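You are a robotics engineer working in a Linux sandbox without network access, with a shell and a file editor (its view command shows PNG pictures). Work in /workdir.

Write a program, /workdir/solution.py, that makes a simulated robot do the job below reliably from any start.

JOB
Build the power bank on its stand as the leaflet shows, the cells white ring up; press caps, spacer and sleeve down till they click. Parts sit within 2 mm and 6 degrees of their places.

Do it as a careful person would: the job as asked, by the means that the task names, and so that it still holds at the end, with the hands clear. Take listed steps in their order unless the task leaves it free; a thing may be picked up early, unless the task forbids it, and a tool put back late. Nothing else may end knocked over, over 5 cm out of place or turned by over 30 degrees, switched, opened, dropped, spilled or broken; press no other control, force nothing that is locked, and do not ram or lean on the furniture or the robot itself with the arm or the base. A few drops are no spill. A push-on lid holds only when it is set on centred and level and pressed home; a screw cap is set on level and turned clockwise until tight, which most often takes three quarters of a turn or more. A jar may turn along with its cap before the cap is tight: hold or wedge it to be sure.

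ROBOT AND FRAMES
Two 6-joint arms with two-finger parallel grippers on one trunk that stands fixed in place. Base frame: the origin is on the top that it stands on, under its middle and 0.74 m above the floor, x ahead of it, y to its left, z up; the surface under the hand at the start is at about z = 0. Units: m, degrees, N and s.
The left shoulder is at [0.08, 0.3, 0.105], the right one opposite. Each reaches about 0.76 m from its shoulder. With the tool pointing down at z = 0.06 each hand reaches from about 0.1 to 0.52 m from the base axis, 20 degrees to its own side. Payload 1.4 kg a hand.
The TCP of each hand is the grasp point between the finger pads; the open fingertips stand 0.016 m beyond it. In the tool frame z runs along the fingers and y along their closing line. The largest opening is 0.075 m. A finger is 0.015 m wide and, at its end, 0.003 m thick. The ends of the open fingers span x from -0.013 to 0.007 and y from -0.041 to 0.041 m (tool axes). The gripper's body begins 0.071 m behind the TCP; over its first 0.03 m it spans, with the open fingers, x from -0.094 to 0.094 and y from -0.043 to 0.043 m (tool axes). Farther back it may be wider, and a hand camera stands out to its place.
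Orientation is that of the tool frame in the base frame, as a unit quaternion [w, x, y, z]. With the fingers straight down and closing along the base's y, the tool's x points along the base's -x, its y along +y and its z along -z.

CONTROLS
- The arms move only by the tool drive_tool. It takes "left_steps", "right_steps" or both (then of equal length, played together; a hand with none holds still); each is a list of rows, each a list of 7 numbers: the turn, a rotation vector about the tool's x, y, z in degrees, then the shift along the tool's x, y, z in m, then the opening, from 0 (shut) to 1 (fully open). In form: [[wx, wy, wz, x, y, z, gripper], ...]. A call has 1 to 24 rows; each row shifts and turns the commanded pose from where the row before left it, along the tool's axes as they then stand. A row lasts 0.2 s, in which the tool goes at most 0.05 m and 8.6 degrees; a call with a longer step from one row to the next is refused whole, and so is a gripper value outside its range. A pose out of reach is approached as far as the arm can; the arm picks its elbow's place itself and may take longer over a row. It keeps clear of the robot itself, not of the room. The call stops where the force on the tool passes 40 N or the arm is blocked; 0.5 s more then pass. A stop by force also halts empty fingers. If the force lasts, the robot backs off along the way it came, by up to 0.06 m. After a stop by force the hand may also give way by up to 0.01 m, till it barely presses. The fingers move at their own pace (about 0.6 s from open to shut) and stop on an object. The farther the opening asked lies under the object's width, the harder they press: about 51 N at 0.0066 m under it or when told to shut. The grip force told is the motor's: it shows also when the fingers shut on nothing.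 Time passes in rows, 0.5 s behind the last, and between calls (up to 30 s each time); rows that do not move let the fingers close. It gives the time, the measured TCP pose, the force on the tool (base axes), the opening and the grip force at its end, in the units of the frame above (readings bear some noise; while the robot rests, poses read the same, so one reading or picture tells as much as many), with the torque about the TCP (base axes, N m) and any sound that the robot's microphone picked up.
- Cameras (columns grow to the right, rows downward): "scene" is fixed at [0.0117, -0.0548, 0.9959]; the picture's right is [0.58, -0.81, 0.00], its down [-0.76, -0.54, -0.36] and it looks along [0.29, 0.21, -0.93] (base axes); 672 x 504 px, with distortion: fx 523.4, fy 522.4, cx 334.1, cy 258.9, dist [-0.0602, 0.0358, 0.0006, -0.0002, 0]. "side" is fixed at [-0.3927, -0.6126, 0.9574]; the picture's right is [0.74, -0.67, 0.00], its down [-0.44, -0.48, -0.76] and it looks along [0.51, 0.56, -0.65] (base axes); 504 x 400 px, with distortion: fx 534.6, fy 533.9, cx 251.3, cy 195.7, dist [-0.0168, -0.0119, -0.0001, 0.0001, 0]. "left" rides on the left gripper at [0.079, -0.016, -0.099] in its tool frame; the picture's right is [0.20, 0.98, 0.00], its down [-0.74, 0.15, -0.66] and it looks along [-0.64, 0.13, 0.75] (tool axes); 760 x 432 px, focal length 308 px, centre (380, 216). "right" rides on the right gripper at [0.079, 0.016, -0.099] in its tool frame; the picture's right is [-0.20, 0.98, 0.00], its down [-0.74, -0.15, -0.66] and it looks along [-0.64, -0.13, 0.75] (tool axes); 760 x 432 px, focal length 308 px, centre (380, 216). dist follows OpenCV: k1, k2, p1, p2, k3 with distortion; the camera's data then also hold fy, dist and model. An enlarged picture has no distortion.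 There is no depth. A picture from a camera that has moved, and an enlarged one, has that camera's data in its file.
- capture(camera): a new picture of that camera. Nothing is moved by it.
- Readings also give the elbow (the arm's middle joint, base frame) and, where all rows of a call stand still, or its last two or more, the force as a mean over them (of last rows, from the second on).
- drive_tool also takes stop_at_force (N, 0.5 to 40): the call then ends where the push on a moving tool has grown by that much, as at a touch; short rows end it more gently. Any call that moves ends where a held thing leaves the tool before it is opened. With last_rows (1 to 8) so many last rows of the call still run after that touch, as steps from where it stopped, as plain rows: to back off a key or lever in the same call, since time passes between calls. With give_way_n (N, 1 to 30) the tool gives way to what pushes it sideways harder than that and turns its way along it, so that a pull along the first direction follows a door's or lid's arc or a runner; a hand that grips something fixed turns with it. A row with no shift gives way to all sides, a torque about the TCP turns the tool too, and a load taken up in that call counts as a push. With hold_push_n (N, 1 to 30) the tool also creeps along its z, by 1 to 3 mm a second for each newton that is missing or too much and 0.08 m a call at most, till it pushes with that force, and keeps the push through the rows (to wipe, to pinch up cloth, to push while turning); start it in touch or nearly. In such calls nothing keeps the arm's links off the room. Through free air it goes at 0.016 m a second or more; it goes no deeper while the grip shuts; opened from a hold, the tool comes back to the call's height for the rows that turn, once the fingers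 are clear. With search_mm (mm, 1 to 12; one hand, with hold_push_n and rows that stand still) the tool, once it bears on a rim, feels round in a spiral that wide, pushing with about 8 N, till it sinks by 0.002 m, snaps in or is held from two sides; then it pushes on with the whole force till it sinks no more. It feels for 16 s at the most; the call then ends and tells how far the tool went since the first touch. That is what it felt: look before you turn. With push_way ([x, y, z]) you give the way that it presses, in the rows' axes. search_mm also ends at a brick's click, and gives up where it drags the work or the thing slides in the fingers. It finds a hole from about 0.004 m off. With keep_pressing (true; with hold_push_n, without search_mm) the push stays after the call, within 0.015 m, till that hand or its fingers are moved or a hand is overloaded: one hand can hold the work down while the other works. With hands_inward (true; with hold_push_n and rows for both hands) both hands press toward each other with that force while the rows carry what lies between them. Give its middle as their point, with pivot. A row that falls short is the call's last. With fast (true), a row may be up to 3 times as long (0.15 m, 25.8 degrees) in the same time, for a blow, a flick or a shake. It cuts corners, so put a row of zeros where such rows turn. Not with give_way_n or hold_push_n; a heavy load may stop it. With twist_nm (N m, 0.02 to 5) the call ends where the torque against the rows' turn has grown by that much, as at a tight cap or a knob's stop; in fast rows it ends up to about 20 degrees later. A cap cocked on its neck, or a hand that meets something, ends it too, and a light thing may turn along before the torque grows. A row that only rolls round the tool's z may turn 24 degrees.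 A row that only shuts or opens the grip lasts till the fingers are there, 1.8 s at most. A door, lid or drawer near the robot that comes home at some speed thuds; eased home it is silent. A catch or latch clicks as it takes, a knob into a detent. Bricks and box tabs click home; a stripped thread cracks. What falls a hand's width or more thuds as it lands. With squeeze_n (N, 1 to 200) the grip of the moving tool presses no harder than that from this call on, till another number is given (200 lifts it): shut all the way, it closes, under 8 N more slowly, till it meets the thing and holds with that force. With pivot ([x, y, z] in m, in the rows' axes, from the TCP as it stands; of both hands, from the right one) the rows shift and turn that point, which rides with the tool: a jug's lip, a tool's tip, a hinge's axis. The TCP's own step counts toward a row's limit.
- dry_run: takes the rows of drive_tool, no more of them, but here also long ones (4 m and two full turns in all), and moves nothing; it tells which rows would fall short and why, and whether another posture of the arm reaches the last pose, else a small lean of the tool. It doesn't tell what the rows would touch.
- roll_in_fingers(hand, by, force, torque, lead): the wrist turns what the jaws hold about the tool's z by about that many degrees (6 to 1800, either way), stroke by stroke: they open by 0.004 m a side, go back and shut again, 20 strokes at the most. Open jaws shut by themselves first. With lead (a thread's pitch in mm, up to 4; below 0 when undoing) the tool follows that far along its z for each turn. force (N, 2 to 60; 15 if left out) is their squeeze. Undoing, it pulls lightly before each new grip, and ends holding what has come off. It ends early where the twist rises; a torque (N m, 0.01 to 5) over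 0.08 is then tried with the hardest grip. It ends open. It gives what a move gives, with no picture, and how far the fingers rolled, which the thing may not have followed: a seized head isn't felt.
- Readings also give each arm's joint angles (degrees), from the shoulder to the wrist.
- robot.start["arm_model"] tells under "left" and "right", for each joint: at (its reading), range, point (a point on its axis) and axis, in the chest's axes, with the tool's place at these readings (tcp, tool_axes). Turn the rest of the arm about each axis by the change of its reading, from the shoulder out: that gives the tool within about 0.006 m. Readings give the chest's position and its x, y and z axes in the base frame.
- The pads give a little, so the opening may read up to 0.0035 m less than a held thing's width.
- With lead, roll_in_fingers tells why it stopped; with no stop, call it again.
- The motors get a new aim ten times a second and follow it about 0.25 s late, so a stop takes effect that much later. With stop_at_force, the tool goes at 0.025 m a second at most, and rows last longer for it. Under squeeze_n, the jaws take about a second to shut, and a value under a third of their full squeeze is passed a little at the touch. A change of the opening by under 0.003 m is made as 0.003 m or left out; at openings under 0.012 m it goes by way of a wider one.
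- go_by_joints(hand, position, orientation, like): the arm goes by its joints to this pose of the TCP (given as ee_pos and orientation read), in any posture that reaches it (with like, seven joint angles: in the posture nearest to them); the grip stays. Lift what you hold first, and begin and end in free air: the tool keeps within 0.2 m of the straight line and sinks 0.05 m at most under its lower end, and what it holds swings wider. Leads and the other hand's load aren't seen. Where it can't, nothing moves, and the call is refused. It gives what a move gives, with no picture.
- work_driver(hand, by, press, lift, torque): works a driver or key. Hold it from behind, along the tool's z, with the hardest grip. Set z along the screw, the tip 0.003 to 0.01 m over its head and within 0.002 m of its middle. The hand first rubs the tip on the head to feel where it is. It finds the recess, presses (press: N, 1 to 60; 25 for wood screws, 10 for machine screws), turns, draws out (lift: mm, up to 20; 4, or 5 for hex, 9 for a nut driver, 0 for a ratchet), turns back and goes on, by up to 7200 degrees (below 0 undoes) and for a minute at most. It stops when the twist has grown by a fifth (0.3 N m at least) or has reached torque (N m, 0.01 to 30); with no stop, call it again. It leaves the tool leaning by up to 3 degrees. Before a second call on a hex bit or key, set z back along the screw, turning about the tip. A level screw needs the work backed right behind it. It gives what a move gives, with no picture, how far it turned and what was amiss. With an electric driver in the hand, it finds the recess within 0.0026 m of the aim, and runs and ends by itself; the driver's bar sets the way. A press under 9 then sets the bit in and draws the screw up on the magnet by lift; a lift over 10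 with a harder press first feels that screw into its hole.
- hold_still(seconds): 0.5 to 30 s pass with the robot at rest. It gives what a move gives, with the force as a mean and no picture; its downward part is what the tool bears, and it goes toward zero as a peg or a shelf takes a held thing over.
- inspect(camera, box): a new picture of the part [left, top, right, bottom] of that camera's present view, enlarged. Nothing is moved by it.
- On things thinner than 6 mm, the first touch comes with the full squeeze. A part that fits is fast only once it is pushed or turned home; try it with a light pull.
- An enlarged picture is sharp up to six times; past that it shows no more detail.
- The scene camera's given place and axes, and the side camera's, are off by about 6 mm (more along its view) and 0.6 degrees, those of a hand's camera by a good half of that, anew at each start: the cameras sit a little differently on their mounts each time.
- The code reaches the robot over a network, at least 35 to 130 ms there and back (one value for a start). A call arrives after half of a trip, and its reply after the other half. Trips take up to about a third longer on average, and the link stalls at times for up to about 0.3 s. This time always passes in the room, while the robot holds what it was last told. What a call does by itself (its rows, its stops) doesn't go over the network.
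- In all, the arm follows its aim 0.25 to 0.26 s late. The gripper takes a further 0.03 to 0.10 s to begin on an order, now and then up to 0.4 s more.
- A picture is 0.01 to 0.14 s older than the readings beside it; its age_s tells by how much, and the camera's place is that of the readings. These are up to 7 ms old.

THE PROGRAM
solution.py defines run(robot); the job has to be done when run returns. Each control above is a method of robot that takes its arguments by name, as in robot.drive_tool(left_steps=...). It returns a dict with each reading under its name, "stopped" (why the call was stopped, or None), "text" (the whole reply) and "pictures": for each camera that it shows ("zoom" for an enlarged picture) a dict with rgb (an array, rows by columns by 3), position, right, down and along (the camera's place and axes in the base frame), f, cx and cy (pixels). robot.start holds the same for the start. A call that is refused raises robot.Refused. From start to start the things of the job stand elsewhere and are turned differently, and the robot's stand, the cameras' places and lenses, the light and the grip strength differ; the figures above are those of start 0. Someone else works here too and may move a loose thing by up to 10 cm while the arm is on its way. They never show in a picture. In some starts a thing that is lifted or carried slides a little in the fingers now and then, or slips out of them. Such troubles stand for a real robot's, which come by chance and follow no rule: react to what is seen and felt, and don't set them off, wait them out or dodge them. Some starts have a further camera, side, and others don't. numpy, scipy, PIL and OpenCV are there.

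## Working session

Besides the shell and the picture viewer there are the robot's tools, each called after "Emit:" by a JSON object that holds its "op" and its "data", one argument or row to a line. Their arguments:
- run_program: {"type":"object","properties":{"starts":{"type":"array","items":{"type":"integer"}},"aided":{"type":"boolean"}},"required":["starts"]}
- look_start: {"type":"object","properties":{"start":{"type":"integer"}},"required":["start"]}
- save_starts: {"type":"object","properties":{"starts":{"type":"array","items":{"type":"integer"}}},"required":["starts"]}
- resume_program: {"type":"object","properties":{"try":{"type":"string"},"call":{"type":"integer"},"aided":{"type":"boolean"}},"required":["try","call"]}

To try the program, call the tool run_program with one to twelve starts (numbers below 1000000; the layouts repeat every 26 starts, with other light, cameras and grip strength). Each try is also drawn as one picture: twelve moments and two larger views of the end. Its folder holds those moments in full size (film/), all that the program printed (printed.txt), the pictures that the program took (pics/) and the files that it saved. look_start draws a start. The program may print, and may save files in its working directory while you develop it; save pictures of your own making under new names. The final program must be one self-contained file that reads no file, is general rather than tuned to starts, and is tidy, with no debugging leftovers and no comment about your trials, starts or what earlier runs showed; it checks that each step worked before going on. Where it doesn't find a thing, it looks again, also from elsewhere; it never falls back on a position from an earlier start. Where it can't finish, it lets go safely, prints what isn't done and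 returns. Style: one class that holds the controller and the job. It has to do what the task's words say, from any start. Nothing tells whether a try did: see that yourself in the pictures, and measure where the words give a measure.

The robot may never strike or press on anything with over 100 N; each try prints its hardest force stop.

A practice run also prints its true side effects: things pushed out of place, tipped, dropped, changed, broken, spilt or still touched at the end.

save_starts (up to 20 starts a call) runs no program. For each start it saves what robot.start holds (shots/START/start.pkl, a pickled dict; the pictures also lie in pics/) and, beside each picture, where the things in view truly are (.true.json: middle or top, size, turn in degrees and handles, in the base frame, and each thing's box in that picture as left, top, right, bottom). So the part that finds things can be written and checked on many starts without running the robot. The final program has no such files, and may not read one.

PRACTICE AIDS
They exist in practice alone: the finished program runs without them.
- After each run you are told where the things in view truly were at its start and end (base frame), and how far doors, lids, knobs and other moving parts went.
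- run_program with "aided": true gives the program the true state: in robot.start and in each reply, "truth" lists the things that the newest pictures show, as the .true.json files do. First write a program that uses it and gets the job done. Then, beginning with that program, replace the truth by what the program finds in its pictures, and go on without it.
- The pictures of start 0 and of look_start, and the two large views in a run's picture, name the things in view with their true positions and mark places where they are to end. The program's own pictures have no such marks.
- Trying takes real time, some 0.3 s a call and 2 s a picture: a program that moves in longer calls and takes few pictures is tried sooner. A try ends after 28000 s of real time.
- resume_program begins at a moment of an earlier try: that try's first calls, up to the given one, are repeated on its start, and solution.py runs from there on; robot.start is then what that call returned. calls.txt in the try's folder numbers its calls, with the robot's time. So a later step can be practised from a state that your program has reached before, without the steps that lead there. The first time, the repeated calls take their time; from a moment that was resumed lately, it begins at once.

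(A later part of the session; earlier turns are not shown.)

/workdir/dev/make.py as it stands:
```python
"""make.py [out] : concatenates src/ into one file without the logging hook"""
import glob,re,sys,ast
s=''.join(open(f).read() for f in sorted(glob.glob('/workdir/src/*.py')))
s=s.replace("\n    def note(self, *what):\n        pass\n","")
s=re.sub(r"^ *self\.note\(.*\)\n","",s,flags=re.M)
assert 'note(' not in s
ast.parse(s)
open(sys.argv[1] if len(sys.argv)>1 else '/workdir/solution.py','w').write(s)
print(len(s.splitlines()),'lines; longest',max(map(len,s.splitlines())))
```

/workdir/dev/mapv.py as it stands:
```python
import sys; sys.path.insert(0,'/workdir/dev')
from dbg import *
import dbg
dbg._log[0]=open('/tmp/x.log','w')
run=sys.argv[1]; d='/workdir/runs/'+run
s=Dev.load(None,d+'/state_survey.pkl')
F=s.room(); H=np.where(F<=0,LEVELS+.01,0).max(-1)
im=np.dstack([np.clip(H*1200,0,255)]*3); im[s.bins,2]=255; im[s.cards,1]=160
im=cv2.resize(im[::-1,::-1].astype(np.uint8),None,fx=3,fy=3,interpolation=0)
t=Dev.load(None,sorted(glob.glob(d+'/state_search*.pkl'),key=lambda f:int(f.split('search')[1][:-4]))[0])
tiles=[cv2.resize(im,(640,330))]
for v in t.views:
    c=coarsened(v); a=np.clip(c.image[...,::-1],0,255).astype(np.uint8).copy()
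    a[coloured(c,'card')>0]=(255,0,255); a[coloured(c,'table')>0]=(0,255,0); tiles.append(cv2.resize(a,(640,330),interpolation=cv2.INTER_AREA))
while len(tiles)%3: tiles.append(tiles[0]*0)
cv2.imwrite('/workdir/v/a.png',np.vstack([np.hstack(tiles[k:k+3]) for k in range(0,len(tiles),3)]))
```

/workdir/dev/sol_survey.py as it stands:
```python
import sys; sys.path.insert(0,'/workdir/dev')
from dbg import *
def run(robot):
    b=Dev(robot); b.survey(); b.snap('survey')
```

```bash
cd /workdir && cp dev/sol_survey.py solution.py
```

```text
(no output)
```

Emit:
{"op": "run_program", "data": {
  "starts": [265],
  "aided": true
}}

```text
start 265: the program ran to its end; ended at 39 s after 64 calls; force stops 0; side effects: none; picture: runs/089_start265/film.png
truly, at the start (base frame, m): steel assembly stand middle [0.318, 0.335, 0.009], turned -91.0 degrees; copper contact plate middle [0.286, 0.569, 0.015], turned -87.0 degrees; purple round cell middle [0.171, 0.199, 0.033], turned -99.0 degrees; purple round cell middle [0.305, 0.218, 0.033], turned 109.0 degrees; purple round cell middle [0.231, 0.149, 0.033], turned 70.0 degrees; purple round cell middle [0.312, 0.041, 0.033], turned 33.0 degrees; purple round cell middle [0.438, 0.341, 0.033], turned -170.0 degrees; red cell bridge middle [0.097, 0.527, 0.008], turned 76.0 degrees; green charger board middle [0.397, 0.576, 0.018], turned -87.0 degrees; black foot cap middle [0.23, 0.566, 0.018], turned -87.0 degrees; white cell spacer middle [0.158, 0.018, 0.011], turned -1.0 degrees; blue metal sleeve middle [0.474, 0.081, 0.015], turned 163.0 degrees; grey top cap middle [0.167, 0.395, 0.004], turned 63.0 degrees; orange dust cap middle [0.239, 0.377, 0.005], turned -22.0 degrees; orange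 dust cap middle [0.123, 0.267, 0.005], turned 173.0 degrees; teal phone back middle [0.324, -0.19, 0.031], turned -90.0 degrees
truly, at the end (base frame, m): steel assembly stand middle [0.318, 0.335, 0.009], turned -91.0 degrees; copper contact plate middle [0.286, 0.569, 0.015], turned -87.0 degrees; purple round cell middle [0.171, 0.199, 0.033], turned -99.0 degrees; purple round cell middle [0.305, 0.218, 0.033], turned 109.0 degrees; purple round cell middle [0.231, 0.149, 0.033], turned 70.0 degrees; purple round cell middle [0.312, 0.041, 0.033], turned 33.0 degrees; purple round cell middle [0.438, 0.341, 0.033], turned -170.0 degrees; red cell bridge middle [0.097, 0.527, 0.008], turned 76.0 degrees; green charger board middle [0.397, 0.576, 0.018], turned -87.0 degrees; black foot cap middle [0.23, 0.566, 0.018], turned -87.0 degrees; white cell spacer middle [0.158, 0.018, 0.011], turned -1.0 degrees; blue metal sleeve middle [0.474, 0.081, 0.015], turned 163.0 degrees; grey top cap middle [0.167, 0.395, 0.004], turned 63.0 degrees; orange dust cap middle [0.239, 0.377, 0.005], turned -22.0 degrees; orange dust cap middle [0.123, 0.267, 0.005], turned 173.0 degrees; new socket board middle [0.289, -0.055, 0.015], turned -90.0 degrees
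```

```bash
cd /workdir && cp dev/cand_087.py solution.py && export OMP_NUM_THREADS=1 && python3 dev/mapv.py 089_start265 && cut -c1-130 runs/089_start265/log.txt | grep -E "adopt|SNAP" | head -24
```

```text
SNAP search36 36
36 adopt stand scene f1923 OK m0.99 s1.00 [0.0 0.0 0.0 0.0 0.0 0.0]
36 adopt plate scene f1923 OK m1.00 s1.00 [0.0 0.0 0.0 0.0 0.0 0.0]
36 adopt sleeve scene f1923 OK m1.00 s1.00 [0.0 0.0 0.0 0.0 0.0 0.0]
36 adopt top cap kept f307 OK m0.75 s0.97 [0.0 0.0 0.0 0.0 0.0 0.0]
36 adopt bridge scene f1923 OK m1.00 s1.00 [0.0 0.0 0.0 0.0 0.0 0.0]
36 adopt board scene f1923 OK m0.91 s1.00 [0.0 0.0 0.0 0.0 0.0 0.0]
36 adopt spacer scene f1923 OK m0.99 s1.00 [0.0 0.0 0.0 0.0 0.0 0.0]
36 adopt holder scene f1923 OK m0.91 s1.00 [0.0 0.0 0.0 0.0 0.0 0.0]
36 adopt foot cap scene f1923 OK m1.00 s1.00 [0.0 0.0 0.0 0.0 0.0 0.0]
36 adopt dust cap scene f1923 OK m1.00 s1.00 [0.0 0.0 0.0 0.0 0.0 0.0]
36 adopt cell scene f1923 OK m1.00 s1.00 [0.0 0.0 0.0 0.0 0.0 0.0]
36 adopt cell scene f1923 OK m0.98 s1.00 [0.0 0.0 0.0 0.0 0.0 0.0]
36 adopt cell scene f1923 OK m0.96 s1.00 [0.0 0.0 0.0 0.0 0.0 0.0]
36 adopt cell scene f1923 OK m0.96 s1.00 [0.0 0.0 0.0 0.0 0.0 0.0]
36 adopt cell scene f1923 OK m0.93 s1.00 [0.0 0.0 0.0 0.0 0.0 0.0]
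SNAP search64 64
64 adopt dust cap kept f307 OK m0.93 s1.00 [0.0 0.0 0.0 0.0 0.0 0.0]
SNAP survey 64
```

View /workdir/v/a.png

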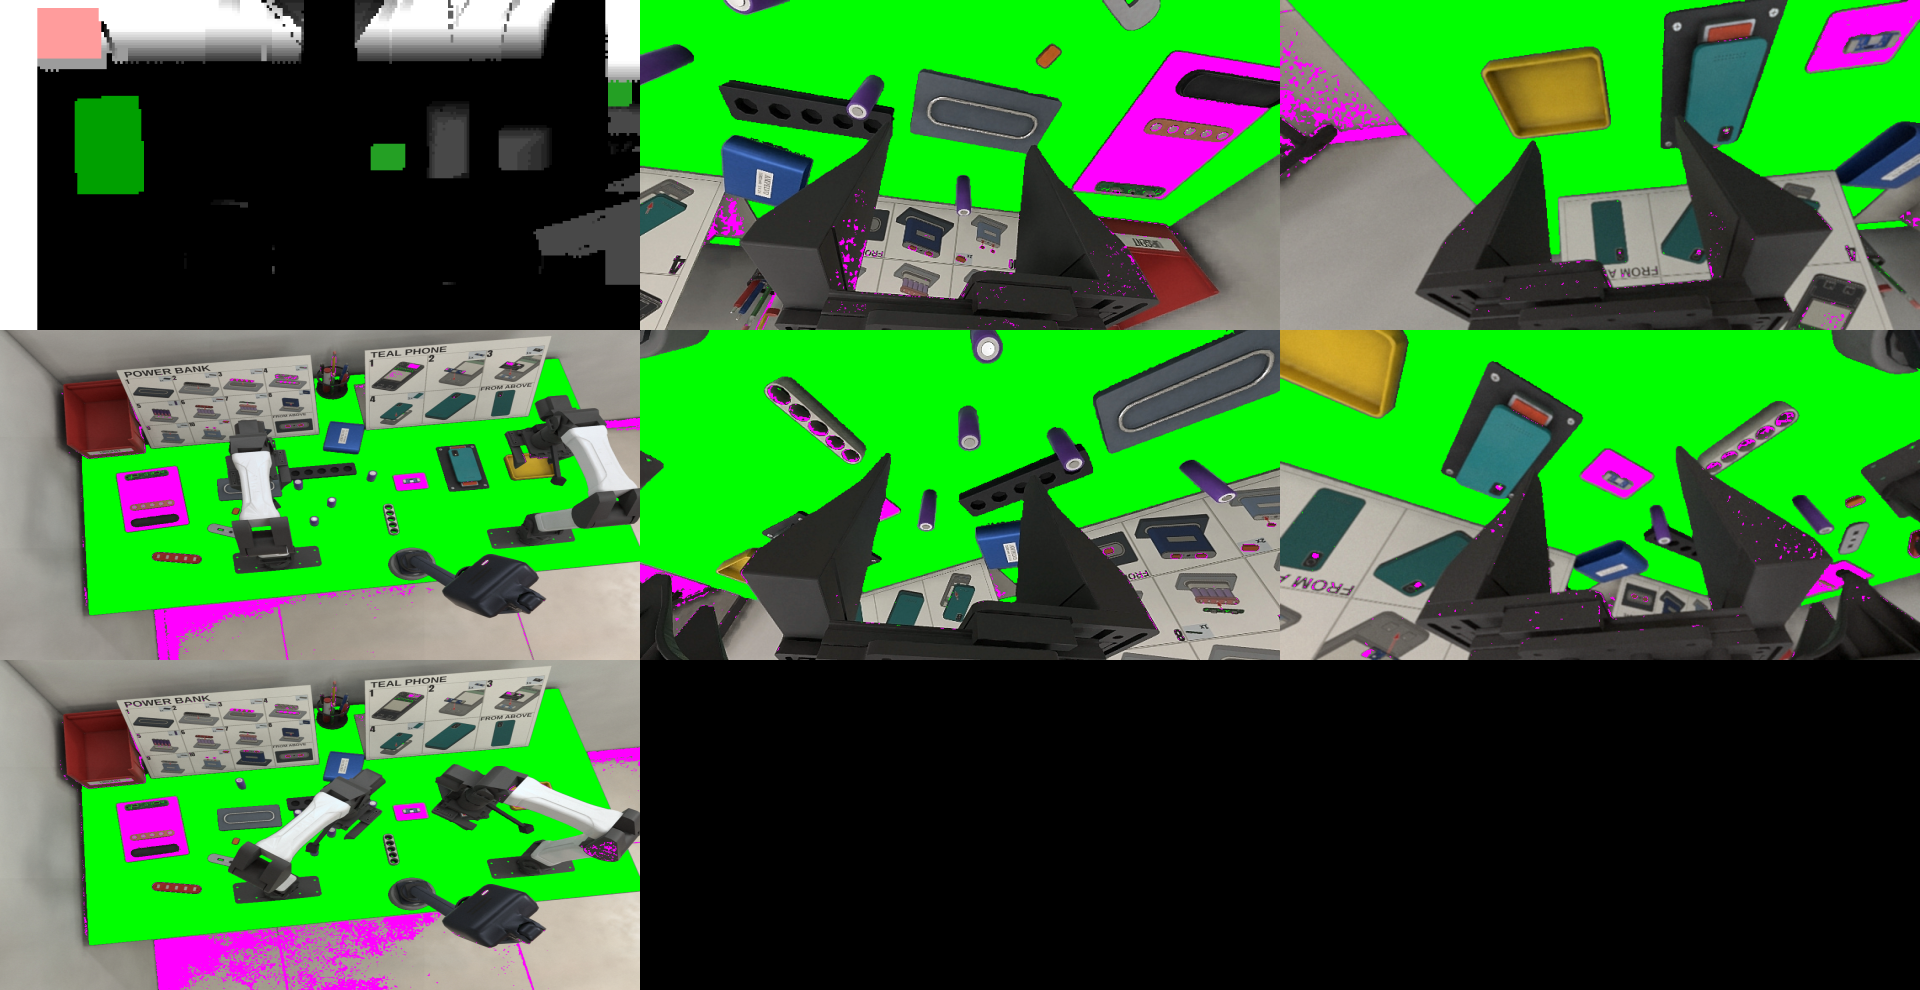

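```bash
cd /workdir && python3 dev/make.py && cp solution.py dev/cand_090.py && awk 'length>120' solution.py | wc -l; rm -rf dev/src_090; cp -r src dev/src_090; wc -l solution.py; diff dev/cand_087.py solution.py; python3 -c "import ast;ast.parse(open('solution.py').read())"
```

```text
2793 lines; longest 120
0
2793 solution.py
284,290c284,294
<     """Gains that bring the green table top to its usual colour; None where it doesn't show."""
<     r, g, b = (colours := rgb[::4, ::4].reshape(-1, 3).astype(np.float32)).T
<     table = colours[(g > 1.3 * r) & (g > 1.06 * b) & (b > 1.05 * r) & (g < 2.6 * r) & (g > 40) & (g < 250)]
<     if len(table) < 0.04 * len(colours):
<         return None
<     lit = table[table[:, 1] >= np.median(table[:, 1])]
<     return TABLE_COLOUR / np.median(lit, axis=0)
---
>     """Gains that bring the green table top, whatever the camera's cast, to its usual colour; None where it
>     doesn't show."""
>     colours = rgb[::4, ::4].reshape(-1, 3).astype(np.float32)
>     table, tint = colours[(colours[:, 1] > 40) & (colours[:, 1] < 250)], np.log(TABLE_COLOUR[::2] / TABLE_COLOUR[1])
>     tints = np.log((table[:, ::2] + 0.5) / table[:, 1:2])
>     for within in (0.2, 0.17, 0.15):
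>         alike = np.linalg.norm(tints - tint, axis=1) < within
>         if alike.sum() < 0.04 * len(colours):
>             return None
>         tint = np.median(tints[alike], axis=0)
>     return TABLE_COLOUR / np.median(table[alike & (table[:, 1] >= np.median(table[alike, 1]))], axis=0)
```

Emit:
{"op": "run_program", "data": {
  "starts": [272,273,274,275,276,277,278,279,280,281,282,283]
}}

```text
start 272: the program ran to its end; ended at 1055 s after 629 calls; force stops 0; side effects: none; picture: runs/090_start272/film.png
truly, at the start (base frame, m): steel assembly stand middle [0.3, 0.054, 0.009], turned -86.0 degrees; copper contact plate middle [0.289, 0.25, 0.015], turned -79.0 degrees; purple round cell middle [0.375, -0.334, 0.033], turned -40.0 degrees; purple round cell middle [0.448, 0.116, 0.033], turned 129.0 degrees; purple round cell middle [0.461, 0.014, 0.033], turned -138.0 degrees; purple round cell middle [0.289, -0.227, 0.033], turned 108.0 degrees; purple round cell middle [0.157, -0.133, 0.033], turned 105.0 degrees; red cell bridge middle [0.114, 0.181, 0.008], turned -105.0 degrees; green charger board middle [0.399, 0.271, 0.018], turned -79.0 degrees; black foot cap middle [0.234, 0.24, 0.018], turned -79.0 degrees; white cell spacer middle [0.207, -0.143, 0.011], turned -87.0 degrees; blue metal sleeve middle [0.468, -0.231, 0.015], turned -60.0 degrees; grey top cap middle [0.129, 0.036, 0.004], turned 1.0 degrees; orange dust cap middle [0.185, -0.039, 0.005], turned 155.0 degrees; orange dust cap middle [0.404, 0.048, 0.005], turned -66.0 degrees; long parts board middle [0.317, 0.256, 0.007], turned -79.0 degrees
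truly, at the end (base frame, m): steel assembly stand middle [0.3, 0.054, 0.009], turned -86.0 degrees; copper contact plate middle [0.3, 0.054, 0.021], turned 94.0 degrees; purple round cell middle [0.299, 0.075, 0.055], turned -43.0 degrees; purple round cell middle [0.303, 0.012, 0.055], turned 52.0 degrees; purple round cell middle [0.3, 0.054, 0.055], turned 166.0 degrees; purple round cell middle [0.302, 0.033, 0.055], turned -14.0 degrees; red cell bridge middle [0.3, 0.054, 0.087], turned -86.0 degrees; green charger board middle [0.3, 0.054, 0.095], turned 94.0 degrees; black foot cap middle [0.3, 0.054, 0.019], turned 94.0 degrees; white cell spacer middle [0.3, 0.054, 0.032], turned -86.0 degrees; blue metal sleeve middle [0.3, 0.054, 0.062], turned -86.0 degrees; grey top cap middle [0.3, 0.054, 0.105], turned 93.0 degrees; orange dust cap middle [0.299, 0.08, 0.108], turned 93.0 degrees; orange dust cap middle [0.302, 0.028, 0.108], turned -88.0 degrees; long parts board middle [0.317, 0.256, 0.007], turned -79.0 degrees; teal phone back middle [0.324, -0.49, 0.031], turned -90.0 degrees
dust cap: the dust cap is not home
dust cap: the dust cap was not gripped well
dust cap: the dust cap is not where it was
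dust cap: the dust cap was not gripped well
All parts are fitted.

start 273: the program ran to its end; ended at 926 s after 558 calls; force stops 0; side effects: none; picture: runs/090_start273/film.png
truly, at the start (base frame, m): steel assembly stand middle [0.32, 0.365, 0.009], turned -83.0 degrees; copper contact plate middle [0.284, 0.54, 0.015], turned -88.0 degrees; purple round cell middle [0.415, 0.171, 0.033], turned -16.0 degrees; purple round cell middle [0.463, 0.354, 0.033], turned 68.0 degrees; purple round cell middle [0.237, 0.084, 0.033], turned -167.0 degrees; purple round cell middle [0.299, 0.093, 0.033], turned 53.0 degrees; purple round cell middle [0.139, 0.125, 0.033], turned 67.0 degrees; red cell bridge middle [0.059, 0.49, 0.008], turned 117.0 degrees; green charger board middle [0.396, 0.544, 0.018], turned -88.0 degrees; black foot cap middle [0.228, 0.538, 0.018], turned -88.0 degrees; white cell spacer middle [0.406, 0.316, 0.011], turned -86.0 degrees; blue metal sleeve middle [0.421, 0.042, 0.015], turned 88.0 degrees; grey top cap middle [0.186, 0.245, 0.004], turned 5.0 degrees; orange dust cap middle [0.169, 0.165, 0.005], turned -176.0 degrees; orange dust cap middle [0.465, 0.149, 0.005], turned 39.0 degrees; teal phone back middle [0.324, -0.19, 0.031], turned -90.0 degrees
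truly, at the end (base frame, m): steel assembly stand middle [0.32, 0.365, 0.009], turned -83.0 degrees; copper contact plate middle [0.32, 0.365, 0.021], turned -83.0 degrees; purple round cell middle [0.318, 0.386, 0.055], turned 13.0 degrees; purple round cell middle [0.315, 0.407, 0.055], turned -130.0 degrees; purple round cell middle [0.322, 0.345, 0.055], turned -174.0 degrees; purple round cell middle [0.32, 0.365, 0.055], turned 39.0 degrees; purple round cell middle [0.325, 0.324, 0.055], turned 153.0 degrees; red cell bridge middle [0.32, 0.365, 0.087], turned 97.0 degrees; green charger board middle [0.32, 0.366, 0.095], turned -83.0 degrees; black foot cap middle [0.32, 0.365, 0.019], turned -84.0 degrees; white cell spacer middle [0.32, 0.365, 0.032], turned 97.0 degrees; blue metal sleeve middle [0.32, 0.365, 0.062], turned 96.0 degrees; grey top cap middle [0.32, 0.365, 0.105], turned -84.0 degrees; orange dust cap middle [0.323, 0.34, 0.108], turned -84.0 degrees; orange dust cap middle [0.317, 0.391, 0.108], turned -83.0 degrees; black cell holder middle [0.354, 0.155, 0.008], turned -90.0 degrees
dust cap: the dust cap does not go in
All parts are fitted.

start 274: the program ran to its end; ended at 875 s after 499 calls; force stops 0; side effects: none; picture: runs/090_start274/film.png
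truly, at the start (base frame, m): steel assembly stand middle [0.387, 0.164, 0.009], turned 84.0 degrees; copper contact plate middle [0.279, 0.372, 0.015], turned -98.0 degrees; purple round cell middle [0.167, 0.035, 0.033], turned 60.0 degrees; purple round cell middle [0.112, 0.144, 0.033], turned -146.0 degrees; purple round cell middle [0.263, -0.089, 0.033], turned -26.0 degrees; purple round cell middle [0.255, 0.216, 0.033], turned -69.0 degrees; purple round cell middle [0.165, -0.006, 0.033], turned -172.0 degrees; red cell bridge middle [0.212, 0.123, 0.008], turned -124.0 degrees; green charger board middle [0.39, 0.356, 0.018], turned -98.0 degrees; black foot cap middle [0.224, 0.38, 0.018], turned -98.0 degrees; white cell spacer middle [0.133, -0.195, 0.011], turned -72.0 degrees; blue metal sleeve middle [0.409, -0.179, 0.015], turned -156.0 degrees; grey top cap middle [0.248, -0.026, 0.004], turned -90.0 degrees; orange dust cap middle [0.084, 0.064, 0.005], turned -157.0 degrees; orange dust cap middle [0.089, -0.11, 0.005], turned -156.0 degrees; teal phone back middle [0.324, -0.39, 0.031], turned -90.0 degrees
truly, at the end (base frame, m): steel assembly stand middle [0.387, 0.164, 0.009], turned 84.0 degrees; copper contact plate middle [0.387, 0.164, 0.021], turned -96.0 degrees; purple round cell middle [0.387, 0.163, 0.055], turned -123.0 degrees; purple round cell middle [0.385, 0.143, 0.055], turned -1.0 degrees; purple round cell middle [0.382, 0.122, 0.055], turned -126.0 degrees; purple round cell middle [0.389, 0.184, 0.055], turned 154.0 degrees; purple round cell middle [0.392, 0.205, 0.055], turned 81.0 degrees; red cell bridge middle [0.387, 0.164, 0.087], turned -96.0 degrees; green charger board middle [0.387, 0.163, 0.095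], turned -96.0 degrees; black foot cap middle [0.387, 0.164, 0.019], turned -96.0 degrees; white cell spacer middle [0.387, 0.164, 0.032], turned -96.0 degrees; blue metal sleeve middle [0.387, 0.164, 0.062], turned -96.0 degrees; grey top cap middle [0.387, 0.164, 0.105], turned -96.0 degrees; orange dust cap middle [0.39, 0.19, 0.108], turned -97.0 degrees; orange dust cap middle [0.384, 0.138, 0.108], turned -96.0 degrees; long parts board middle [0.307, 0.368, 0.007], turned -98.0 degrees
All parts are fitted.

start 275: the program ran to its end; ended at 823 s after 550 calls; force stops 0; side effects: none; picture: runs/090_start275/film.png
truly, at the start (base frame, m): steel assembly stand middle [0.336, 0.365, 0.009], turned -88.0 degrees; copper contact plate middle [0.295, 0.535, 0.015], turned -90.0 degrees; purple round cell middle [0.249, 0.339, 0.033], turned -53.0 degrees; purple round cell middle [0.419, 0.155, 0.033], turned 44.0 degrees; purple round cell middle [0.213, 0.297, 0.033], turned -76.0 degrees; purple round cell middle [0.417, 0.345, 0.033], turned 153.0 degrees; purple round cell middle [0.179, 0.137, 0.033], turned -27.0 degrees; red cell bridge middle [0.087, 0.548, 0.008], turned -58.0 degrees; green charger board middle [0.407, 0.535, 0.018], turned -90.0 degrees; black foot cap middle [0.239, 0.535, 0.018], turned -90.0 degrees; white cell spacer middle [0.15, 0.221, 0.011], turned 16.0 degrees; blue metal sleeve middle [0.446, 0.042, 0.015], turned -91.0 degrees; grey top cap middle [0.176, 0.408, 0.004], turned 170.0 degrees; orange dust cap middle [0.448, 0.254, 0.005], turned 22.0 degrees; orange dust cap middle [0.289, 0.142, 0.005], turned 78.0 degrees; teal phone back middle [0.324, -0.19, 0.031], turned -90.0 degrees
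truly, at the end (base frame, m): steel assembly stand middle [0.336, 0.365, 0.009], turned -88.0 degrees; copper contact plate middle [0.336, 0.365, 0.021], turned -88.0 degrees; purple round cell middle [0.337, 0.323, 0.055], turned -108.0 degrees; purple round cell middle [0.334, 0.407, 0.055], turned -104.0 degrees; purple round cell middle [0.336, 0.365, 0.055], turned -82.0 degrees; purple round cell middle [0.335, 0.386, 0.055], turned 95.0 degrees; purple round cell middle [0.336, 0.344, 0.055], turned 44.0 degrees; red cell bridge middle [0.336, 0.365, 0.087], turned -89.0 degrees; green charger board middle [0.335, 0.365, 0.095], turned -88.0 degrees; black foot cap middle [0.336, 0.365, 0.019], turned -88.0 degrees; white cell spacer middle [0.336, 0.365, 0.032], turned 92.0 degrees; blue metal sleeve middle [0.336, 0.365, 0.062], turned 91.0 degrees; grey top cap middle [0.336, 0.365, 0.105], turned 91.0 degrees; orange dust cap middle [0.336, 0.339, 0.108], turned 91.0 degrees; orange dust cap middle [0.335, 0.391, 0.108], turned -89.0 degrees; black cell holder middle [0.354, 0.155, 0.008], turned -90.0 degrees
bridge: the bridge is not where it was
All parts are fitted.

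start 276: the program ran to its end; ended at 827 s after 505 calls; force stops 0; side effects: none; picture: runs/090_start276/film.png
truly, at the start (base frame, m): steel assembly stand middle [0.304, 0.161, 0.009], turned 86.0 degrees; copper contact plate middle [0.255, 0.384, 0.015], turned -103.0 degrees; purple round cell middle [0.381, 0.106, 0.033], turned -54.0 degrees; purple round cell middle [0.182, -0.1, 0.033], turned 134.0 degrees; purple round cell middle [0.392, 0.027, 0.033], turned -114.0 degrees; purple round cell middle [0.225, 0.063, 0.033], turned -160.0 degrees; purple round cell middle [0.152, 0.043, 0.033], turned 115.0 degrees; red cell bridge middle [0.436, 0.208, 0.008], turned 132.0 degrees; green charger board middle [0.364, 0.359, 0.018], turned -103.0 degrees; black foot cap middle [0.2, 0.396, 0.018], turned -103.0 degrees; white cell spacer middle [0.184, 0.127, 0.011], turned 1.0 degrees; blue metal sleeve middle [0.466, -0.094, 0.015], turned -67.0 degrees; grey top cap middle [0.248, -0.074, 0.004], turned -81.0 degrees; orange dust cap middle [0.175, 0.172, 0.005], turned -11.0 degrees; orange dust cap middle [0.273, 0.012, 0.005], turned 151.0 degrees; teal phone back middle [0.324, -0.39, 0.031], turned -90.0 degrees
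truly, at the end (base frame, m): steel assembly stand middle [0.304, 0.161, 0.009], turned 86.0 degrees; copper contact plate middle [0.303, 0.162, 0.021], turned 87.0 degrees; purple round cell middle [0.304, 0.161, 0.055], turned -107.0 degrees; purple round cell middle [0.305, 0.182, 0.055], turned -160.0 degrees; purple round cell middle [0.306, 0.203, 0.055], turned 103.0 degrees; purple round cell middle [0.302, 0.14, 0.055], turned -118.0 degrees; purple round cell middle [0.301, 0.12, 0.055], turned 126.0 degrees; red cell bridge middle [0.304, 0.161, 0.087], turned 86.0 degrees; green charger board middle [0.304, 0.161, 0.095], turned 86.0 degrees; black foot cap middle [0.304, 0.161, 0.019], turned 86.0 degrees; white cell spacer middle [0.304, 0.161, 0.032], turned -93.0 degrees; blue metal sleeve middle [0.304, 0.161, 0.062], turned -94.0 degrees; grey top cap middle [0.304, 0.161, 0.105], turned -94.0 degrees; orange dust cap middle [0.302, 0.136, 0.108], turned -95.0 degrees; orange dust cap middle [0.305, 0.187, 0.108], turned -93.0 degrees; long parts board middle [0.282, 0.378, 0.007], turned -103.0 degrees
All parts are fitted.

start 277: the program ran to its end; ended at 793 s after 507 calls; force stops 0; side effects: none; picture: runs/090_start277/film.png
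truly, at the start (base frame, m): steel assembly stand middle [0.316, 0.056, 0.009], turned -85.0 degrees; copper contact plate middle [0.292, 0.254, 0.015], turned -80.0 degrees; purple round cell middle [0.364, -0.271, 0.033], turned 102.0 degrees; purple round cell middle [0.215, -0.145, 0.033], turned 77.0 degrees; purple round cell middle [0.173, -0.006, 0.033], turned -48.0 degrees; purple round cell middle [0.204, -0.066, 0.033], turned 178.0 degrees; purple round cell middle [0.471, -0.191, 0.033], turned -58.0 degrees; red cell bridge middle [0.431, 0.077, 0.008], turned 57.0 degrees; green charger board middle [0.402, 0.275, 0.018], turned -80.0 degrees; black foot cap middle [0.237, 0.244, 0.018], turned -80.0 degrees; white cell spacer middle [0.109, -0.146, 0.011], turned 47.0 degrees; blue metal sleeve middle [0.428, -0.094, 0.015], turned -85.0 degrees; grey top cap middle [0.083, 0.078, 0.004], turned 81.0 degrees; orange dust cap middle [0.132, -0.053, 0.005], turned -57.0 degrees; orange dust cap middle [0.206, 0.057, 0.005], turned -15.0 degrees; long parts board middle [0.319, 0.259, 0.007], turned -80.0 degrees
truly, at the end (base frame, m): steel assembly stand middle [0.316, 0.056, 0.009], turned -85.0 degrees; copper contact plate middle [0.316, 0.057, 0.021], turned 95.0 degrees; purple round cell middle [0.312, 0.098, 0.055], turned 112.0 degrees; purple round cell middle [0.316, 0.056, 0.055], turned 50.0 degrees; purple round cell middle [0.32, 0.014, 0.055], turned -163.0 degrees; purple round cell middle [0.318, 0.035, 0.055], turned 148.0 degrees; purple round cell middle [0.314, 0.077, 0.055], turned 3.0 degrees; red cell bridge middle [0.316, 0.056, 0.087], turned 96.0 degrees; green charger board middle [0.316, 0.056, 0.095], turned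 -84.0 degrees; black foot cap middle [0.316, 0.056, 0.019], turned 95.0 degrees; white cell spacer middle [0.316, 0.056, 0.032], turned 95.0 degrees; blue metal sleeve middle [0.316, 0.056, 0.062], turned -85.0 degrees; grey top cap middle [0.316, 0.056, 0.105], turned 95.0 degrees; orange dust cap middle [0.319, 0.03, 0.108], turned -84.0 degrees; orange dust cap middle [0.314, 0.082, 0.108], turned -86.0 degrees; long parts board middle [0.32, 0.259, 0.007], turned -80.0 degrees
All parts are fitted.

start 278: the program ran to its end; ended at 1067 s after 668 calls; force stops 0; side effects: none; picture: runs/090_start278/film.png
truly, at the start (base frame, m): steel assembly stand middle [0.363, 0.243, 0.009], turned -59.0 degrees; copper contact plate middle [0.194, 0.476, 0.015], turned -103.0 degrees; purple round cell middle [0.433, 0.385, 0.033], turned -172.0 degrees; purple round cell middle [0.213, -0.026, 0.033], turned 63.0 degrees; purple round cell middle [0.228, 0.132, 0.033], turned 165.0 degrees; purple round cell middle [0.464, 0.233, 0.033], turned 106.0 degrees; purple round cell middle [0.22, 0.09, 0.033], turned 99.0 degrees; red cell bridge middle [0.28, 0.554, 0.011], turned -103.0 degrees; green charger board middle [0.303, 0.451, 0.018], turned -103.0 degrees; black foot cap middle [0.139, 0.488, 0.018], turned -103.0 degrees; white cell spacer middle [0.175, 0.208, 0.011], turned 127.0 degrees; blue metal sleeve middle [0.443, 0.024, 0.015], turned 87.0 degrees; grey top cap middle [0.278, 0.019, 0.004], turned 79.0 degrees; orange dust cap middle [0.199, 0.014, 0.005], turned -64.0 degrees; orange dust cap middle [0.387, -0.1, 0.005], turned -19.0 degrees; teal phone back middle [0.324, -0.29, 0.031], turned -90.0 degrees
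truly, at the end (base frame, m): steel assembly stand middle [0.363, 0.243, 0.009], turned -59.0 degrees; purple round cell middle [0.352, 0.261, 0.055], turned 51.0 degrees; purple round cell middle [0.363, 0.243, 0.055], turned 98.0 degrees; purple round cell middle [0.374, 0.225, 0.055], turned -131.0 degrees; purple round cell middle [0.341, 0.279, 0.055], turned -31.0 degrees; purple round cell middle [0.385, 0.207, 0.055], turned 137.0 degrees; red cell bridge middle [0.363, 0.243, 0.087], turned 121.0 degrees; green charger board middle [0.363, 0.243, 0.095], turned 121.0 degrees; black foot cap middle [0.363, 0.243, 0.019], turned 121.0 degrees; white cell spacer middle [0.363, 0.243, 0.032], turned 121.0 degrees; blue metal sleeve middle [0.363, 0.243, 0.062], turned 121.0 degrees; grey top cap middle [0.363, 0.243, 0.105], turned 121.0 degrees; orange dust cap middle [0.35, 0.265, 0.108], turned -61.0 degrees; orange dust cap middle [0.376, 0.22, 0.108], turned -58.0 degrees; long parts board middle [0.221, 0.47, 0.007], turned -103.0 degrees; teal phone back middle [0.324, -0.29, 0.031], turned -90.0 degrees
dust cap: the dust cap is not home
dust cap: the dust cap was not gripped well
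dust cap: the dust cap is not where it was
dust cap: the dust cap was not gripped well
All parts are fitted.

start 279: the program ran to its end; ended at 966 s after 688 calls; force stops 0; side effects: none; picture: runs/090_start279/film.png
truly, at the start (base frame, m): steel assembly stand middle [0.241, 0.49, 0.009], turned -103.0 degrees; copper contact plate middle [0.158, 0.699, 0.015], turned -82.0 degrees; purple round cell middle [0.359, 0.514, 0.033], turned 162.0 degrees; purple round cell middle [0.156, 0.17, 0.033], turned -12.0 degrees; purple round cell middle [0.356, 0.43, 0.033], turned 30.0 degrees; purple round cell middle [0.187, 0.32, 0.033], turned 79.0 degrees; purple round cell middle [0.32, 0.15, 0.033], turned 166.0 degrees; red cell bridge middle [0.097, 0.426, 0.008], turned 1.0 degrees; green charger board middle [0.269, 0.714, 0.018], turned -82.0 degrees; black foot cap middle [0.103, 0.691, 0.018], turned -82.0 degrees; white cell spacer middle [0.402, 0.453, 0.011], turned -91.0 degrees; blue metal sleeve middle [0.378, 0.251, 0.043], turned -94.0 degrees; grey top cap middle [0.11, 0.548, 0.004], turned -31.0 degrees; orange dust cap middle [0.423, 0.192, 0.005], turned -90.0 degrees; orange dust cap middle [0.196, 0.263, 0.005], turned -126.0 degrees; long parts board middle [0.186, 0.702, 0.007], turned -82.0 degrees
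truly, at the end (base frame, m): steel assembly stand middle [0.241, 0.49, 0.009], turned -103.0 degrees; copper contact plate middle [0.241, 0.49, 0.021], turned -103.0 degrees; purple round cell middle [0.236, 0.47, 0.055], turned -83.0 degrees; purple round cell middle [0.241, 0.49, 0.055], turned 40.0 degrees; purple round cell middle [0.25, 0.531, 0.055], turned -169.0 degrees; purple round cell middle [0.231, 0.45, 0.055], turned 118.0 degrees; purple round cell middle [0.246, 0.511, 0.055], turned -20.0 degrees; red cell bridge middle [0.241, 0.49, 0.087], turned 77.0 degrees; green charger board middle [0.241, 0.491, 0.095], turned -103.0 degrees; black foot cap middle [0.241, 0.49, 0.019], turned -103.0 degrees; white cell spacer middle [0.241, 0.49, 0.032], turned -103.0 degrees; blue metal sleeve middle [0.241, 0.49, 0.062], turned -103.0 degrees; grey top cap middle [0.241, 0.49, 0.105], turned -103.0 degrees; orange dust cap middle [0.235, 0.465, 0.108], turned -103.0 degrees; orange dust cap middle [0.247, 0.516, 0.108], turned 77.0 degrees; new socket board middle [0.239, 0.095, 0.015], turned -90.0 degrees
plate: the left arm was stopped: stopped in row 8 (left hand): the held thing left the tool; the commanded pose is now the measured one
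bridge: the left arm would meet the robot
board: the left arm was stopped: stopped in row 8 (left hand): the held thing left the tool; the commanded pose is now the measured one
dust cap: the left arm was stopped: stopped in row 11 (left hand): the held thing left the tool; the commanded pose is now the measured one
All parts are fitted.

start 280: the program ran to its end; ended at 934 s after 527 calls; force stops 0; side effects: none; picture: runs/090_start280/film.png
truly, at the start (base frame, m): steel assembly stand middle [0.294, 0.167, 0.009], turned -86.0 degrees; copper contact plate middle [0.311, 0.379, 0.015], turned -88.0 degrees; purple round cell middle [0.452, 0.174, 0.033], turned 5.0 degrees; purple round cell middle [0.42, 0.131, 0.033], turned 148.0 degrees; purple round cell middle [0.272, -0.022, 0.033], turned -119.0 degrees; purple round cell middle [0.303, -0.144, 0.033], turned 120.0 degrees; purple round cell middle [0.441, -0.053, 0.033], turned -107.0 degrees; red cell bridge middle [0.367, 0.381, 0.013], turned -88.0 degrees; green charger board middle [0.423, 0.382, 0.018], turned -88.0 degrees; black foot cap middle [0.255, 0.378, 0.018], turned -88.0 degrees; white cell spacer middle [0.155, 0.262, 0.011], turned -68.0 degrees; blue metal sleeve middle [0.142, 0.038, 0.015], turned 151.0 degrees; grey top cap middle [0.136, -0.114, 0.004], turned -14.0 degrees; orange dust cap middle [0.475, -0.127, 0.005], turned 81.0 degrees; orange dust cap middle [0.255, -0.084, 0.005], turned -149.0 degrees; teal phone back middle [0.324, -0.39, 0.031], turned -90.0 degrees
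truly, at the end (base frame, m): steel assembly stand middle [0.294, 0.167, 0.009], turned -86.0 degrees; copper contact plate middle [0.294, 0.167, 0.021], turned 95.0 degrees; purple round cell middle [0.294, 0.167, 0.055], turned -121.0 degrees; purple round cell middle [0.293, 0.188, 0.055], turned 13.0 degrees; purple round cell middle [0.291, 0.209, 0.055], turned 123.0 degrees; red cell bridge middle [0.294, 0.167, 0.087], turned 94.0 degrees; green charger board middle [0.294, 0.167, 0.095], turned 94.0 degrees; black foot cap middle [0.294, 0.167, 0.019], turned 94.0 degrees; white cell spacer middle [0.294, 0.167, 0.032], turned -86.0 degrees; blue metal sleeve middle [0.294, 0.167, 0.062], turned 94.0 degrees; grey top cap middle [0.294, 0.167, 0.105], turned -86.0 degrees; orange dust cap middle [0.292, 0.193, 0.108], turned 95.0 degrees; orange dust cap middle [0.296, 0.141, 0.108], turned -86.0 degrees; long parts board middle [0.339, 0.38, 0.007], turned -88.0 degrees; teal phone back middle [0.324, -0.39, 0.031], turned -90.0 degrees; new socket board middle [0.289, -0.255, 0.015], turned -90.0 degrees
All parts are fitted.

start 281: the program ran to its end; ended at 887 s after 598 calls; force stops 0; side effects: none; picture: runs/090_start281/film.png
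truly, at the start (base frame, m): steel assembly stand middle [0.232, 0.281, 0.009], turned 172.0 degrees; copper contact plate middle [0.298, 0.466, 0.015], turned -100.0 degrees; purple round cell middle [0.054, 0.069, 0.033], turned 85.0 degrees; purple round cell middle [0.1, -0.079, 0.033], turned 6.0 degrees; purple round cell middle [0.367, 0.304, 0.033], turned 6.0 degrees; purple round cell middle [0.489, 0.0, 0.033], turned -167.0 degrees; purple round cell middle [0.422, 0.188, 0.033], turned -131.0 degrees; red cell bridge middle [0.427, 0.295, 0.008], turned 70.0 degrees; green charger board middle [0.408, 0.448, 0.018], turned -100.0 degrees; black foot cap middle [0.243, 0.476, 0.018], turned -100.0 degrees; white cell spacer middle [0.157, 0.092, 0.011], turned -6.0 degrees; blue metal sleeve middle [0.424, 0.026, 0.043], turned -83.0 degrees; grey top cap middle [0.44, 0.168, 0.004], turned 47.0 degrees; orange dust cap middle [0.18, 0.135, 0.005], turned 46.0 degrees; orange dust cap middle [0.241, -0.032, 0.005], turned -23.0 degrees; teal phone back middle [0.324, -0.29, 0.031], turned -90.0 degrees
truly, at the end (base frame, m): steel assembly stand middle [0.232, 0.281, 0.009], turned 172.0 degrees; copper contact plate middle [0.231, 0.281, 0.021], turned 172.0 degrees; purple round cell middle [0.232, 0.281, 0.055], turned 81.0 degrees; purple round cell middle [0.19, 0.287, 0.055], turned -31.0 degrees; purple round cell middle [0.273, 0.276, 0.055], turned -48.0 degrees; purple round cell middle [0.211, 0.284, 0.055], turned -135.0 degrees; purple round cell middle [0.252, 0.278, 0.055], turned -132.0 degrees; red cell bridge middle [0.232, 0.281, 0.087], turned -8.0 degrees; green charger board middle [0.232, 0.281, 0.095], turned 172.0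 degrees; black foot cap middle [0.232, 0.281, 0.019], turned 172.0 degrees; white cell spacer middle [0.232, 0.281, 0.032], turned -8.0 degrees; blue metal sleeve middle [0.232, 0.281, 0.062], turned -8.0 degrees; grey top cap middle [0.232, 0.281, 0.105], turned 172.0 degrees; orange dust cap middle [0.257, 0.278, 0.108], turned -8.0 degrees; orange dust cap middle [0.206, 0.285, 0.108], turned -10.0 degrees; long parts board middle [0.326, 0.462, 0.007], turned -100.0 degrees
cell: the left arm was stopped: stopped in row 9 (left hand): the held thing left the tool; the commanded pose is now the measured one
All parts are fitted.

start 282: the program ran to its end; ended at 821 s after 495 calls; force stops 0; side effects: none; picture: runs/090_start282/film.png
truly, at the start (base frame, m): steel assembly stand middle [0.206, 0.341, 0.009], turned 94.0 degrees; copper contact plate middle [0.3, 0.552, 0.015], turned -76.0 degrees; purple round cell middle [0.312, 0.286, 0.033], turned -157.0 degrees; purple round cell middle [0.484, 0.066, 0.033], turned 85.0 degrees; purple round cell middle [0.26, 0.212, 0.033], turned -64.0 degrees; purple round cell middle [0.418, 0.43, 0.033], turned -82.0 degrees; purple round cell middle [0.431, 0.266, 0.033], turned 24.0 degrees; red cell bridge middle [0.075, 0.55, 0.008], turned 67.0 degrees; green charger board middle [0.408, 0.578, 0.018], turned -76.0 degrees; black foot cap middle [0.245, 0.539, 0.018], turned -76.0 degrees; white cell spacer middle [0.266, 0.096, 0.011], turned -53.0 degrees; blue metal sleeve middle [0.348, 0.381, 0.015], turned -90.0 degrees; grey top cap middle [0.042, 0.145, 0.004], turned -10.0 degrees; orange dust cap middle [0.087, 0.031, 0.005], turned 30.0 degrees; orange dust cap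 middle [0.204, -0.008, 0.005], turned -148.0 degrees; teal phone back middle [0.324, -0.19, 0.031], turned -90.0 degrees
truly, at the end (base frame, m): steel assembly stand middle [0.209, 0.359, 0.009], turned 94.0 degrees; copper contact plate middle [0.209, 0.359, 0.021], turned -85.0 degrees; purple round cell middle [0.206, 0.401, 0.055], turned -78.0 degrees; purple round cell middle [0.212, 0.318, 0.055], turned -39.0 degrees; purple round cell middle [0.207, 0.38, 0.055], turned 128.0 degrees; purple round cell middle [0.21, 0.338, 0.055], turned -90.0 degrees; purple round cell middle [0.209, 0.359, 0.055], turned 70.0 degrees; red cell bridge middle [0.209, 0.359, 0.087], turned 94.0 degrees; green charger board middle [0.209, 0.359, 0.095], turned 94.0 degrees; black foot cap middle [0.209, 0.359, 0.019], turned -86.0 degrees; white cell spacer middle [0.209, 0.359, 0.032], turned 94.0 degrees; blue metal sleeve middle [0.209, 0.359, 0.062], turned 94.0 degrees; grey top cap middle [0.209, 0.359, 0.105], turned 94.0 degrees; orange dust cap middle [0.211, 0.333, 0.108], turned -87.0 degrees; orange dust cap middle [0.207, 0.385, 0.108], turned -86.0 degrees; black cell holder middle [0.354, 0.155, 0.008], turned -90.0 degrees
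All parts are fitted.

start 283: the program ran to its end; ended at 501 s after 305 calls; force stops 0; side effects: bank cell2 is still touched; picture: runs/090_start283/film.png
truly, at the start (base frame, m): steel assembly stand middle [0.315, 0.148, 0.009], turned 98.0 degrees; copper contact plate middle [0.259, 0.344, 0.015], turned -85.0 degrees; purple round cell middle [0.235, -0.059, 0.033], turned -90.0 degrees; purple round cell middle [0.138, -0.085, 0.033], turned 78.0 degrees; purple round cell middle [0.141, -0.131, 0.033], turned -151.0 degrees; purple round cell middle [0.464, -0.19, 0.033], turned 124.0 degrees; purple round cell middle [0.474, -0.108, 0.033], turned -23.0 degrees; red cell bridge middle [0.111, 0.169, 0.008], turned -175.0 degrees; green charger board middle [0.371, 0.354, 0.018], turned -85.0 degrees; black foot cap middle [0.203, 0.339, 0.018], turned -85.0 degrees; white cell spacer middle [0.472, 0.197, 0.011], turned 93.0 degrees; blue metal sleeve middle [0.42, -0.038, 0.043], turned -90.0 degrees; grey top cap middle [0.098, 0.089, 0.004], turned 10.0 degrees; orange dust cap middle [0.423, 0.18, 0.005], turned -18.0 degrees; orange dust cap middle [0.429, 0.091, 0.005], turned -43.0 degrees; teal phone back middle [0.324, -0.39, 0.031], turned -90.0 degrees
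truly, at the end (base frame, m): steel assembly stand middle [0.315, 0.148, 0.009], turned 98.0 degrees; copper contact plate middle [0.314, 0.149, 0.021], turned 98.0 degrees; purple round cell middle [0.317, 0.128, 0.055], turned -169.0 degrees; purple round cell middle [0.321, 0.107, 0.055], turned 17.0 degrees; purple round cell middle [0.147, -0.106, 0.263], turned 125.0 degrees; purple round cell middle [0.464, -0.19, 0.033], turned 124.0 degrees; purple round cell middle [0.474, -0.108, 0.033], turned -23.0 degrees; red cell bridge middle [0.111, 0.169, 0.008], turned -175.0 degrees; green charger board middle [0.371, 0.354, 0.018], turned -85.0 degrees; black foot cap middle [0.315, 0.148, 0.019], turned -82.0 degrees; white cell spacer middle [0.315, 0.148, 0.032], turned 98.0 degrees; blue metal sleeve middle [0.42, -0.038, 0.043], turned -90.0 degrees; grey top cap middle [0.098, 0.089, 0.004], turned 10.0 degrees; orange dust cap middle [0.423, 0.18, 0.005], turned -18.0 degrees; orange dust cap middle [0.429, 0.091, 0.005], turned -43.0 degrees; teal phone back middle [0.324, -0.39, 0.031], turned -90.0 degrees
cell: the cell does not go in
cell: the left arm would meet the robot
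cell: the left arm would meet the robot
cell: the left arm would meet the robot
cell: the left arm was stopped: out of reach
cell: the left arm was stopped: out of reach
cell: the left arm was stopped: out of reach
cell: the left arm was stopped: out of reach
cell: the left arm was stopped: out of reach
cell: the left arm was stopped: out of reach
cell: the left arm was stopped: out of reach
cell: the left arm was stopped: out of reach
cell: the left arm was stopped: out of reach
cell: the left arm was stopped: out of reach
cell: the left arm was stopped: out of reach
cell: the left arm was stopped: out of reach
withdrawing: the left arm was stopped: out of reach
withdrawing: the left arm was stopped: out of reach
withdrawing: the left arm was stopped: out of reach
Giving up: the cell could not be fitted.
Not fitted: cell, bridge, board, sleeve, top cap, dust cap.
```

```bash
cd /workdir && ls runs/090_start283 && wc -l runs/090_start283/calls.txt && tail -n 90 runs/090_start283/calls.txt | cut -c1-220
```

```text
calls.txt
film
film.png
pics
printed.txt
solution.py
305 runs/090_start283/calls.txt
216 318.6 s drive_tool
217 318.7 s inspect
218 320.6 s drive_tool
219 322.5 s drive_tool
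220 322.5 s inspect
221 322.6 s inspect
222 326.9 s drive_tool
223 327.0 s inspect
224 330.5 s drive_tool
225 330.6 s inspect
226 333.0 s drive_tool
227 333.8 s drive_tool
228 334.6 s drive_tool
229 335.4 s drive_tool
230 336.1 s drive_tool
231 336.2 s inspect
232 338.2 s drive_tool
233 340.1 s drive_tool
234 340.2 s inspect
235 340.3 s inspect
236 340.4 s inspect
237 345.2 s drive_tool
238 345.2 s inspect
239 347.9 s drive_tool
240 348.6 s drive_tool
241 349.4 s drive_tool
242 350.1 s drive_tool
243 350.9 s drive_tool
244 351.7 s drive_tool
245 352.4 s drive_tool
246 352.4 s inspect
247 354.3 s drive_tool
248 359.8 s drive_tool
249 362.8 s drive_tool
250 362.8 s inspect
251 363.0 s dry_run
252 365.2 s drive_tool
253 365.3 s dry_run
254 365.3 s dry_run
255 366.1 s drive_tool
256 366.1 s dry_run
257 367.9 s drive_tool
258 368.1 s dry_run
259 368.8 s drive_tool
260 370.7 s drive_tool
261 370.9 s dry_run
262 371.6 s drive_tool
263 373.4 s drive_tool
264 379.0 s drive_tool
265 384.3 s drive_tool
266 387.1 s drive_tool
267 391.6 s drive_tool
268 394.6 s drive_tool
269 396.4 s drive_tool
270 401.2 s drive_tool
271 405.5 s drive_tool
272 407.3 s drive_tool
273 408.8 s drive_tool
274 410.0 s drive_tool
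275 412.8 s drive_tool
276 416.2 s drive_tool
277 419.1 s drive_tool
278 421.5 s drive_tool
279 423.5 s drive_tool
280 425.1 s drive_tool
281 427.5 s drive_tool
282 429.8 s drive_tool
283 431.9 s drive_tool
284 435.0 s drive_tool
285 437.7 s drive_tool
286 440.1 s drive_tool
287 442.8 s drive_tool
288 446.0 s drive_tool
289 449.0 s drive_tool
290 449.8 s go_by_joints
291 453.2 s drive_tool
292 456.2 s drive_tool
293 460.7 s drive_tool
294 464.9 s drive_tool
295 468.0 s drive_tool
296 470.9 s drive_tool
297 475.2 s drive_tool
298 479.1 s drive_tool
299 482.5 s drive_tool
300 485.4 s drive_tool
301 488.6 s drive_tool
302 491.5 s drive_tool
303 492.3 s go_by_joints
304 496.9 s drive_tool
305 501.0 s drive_tool
```

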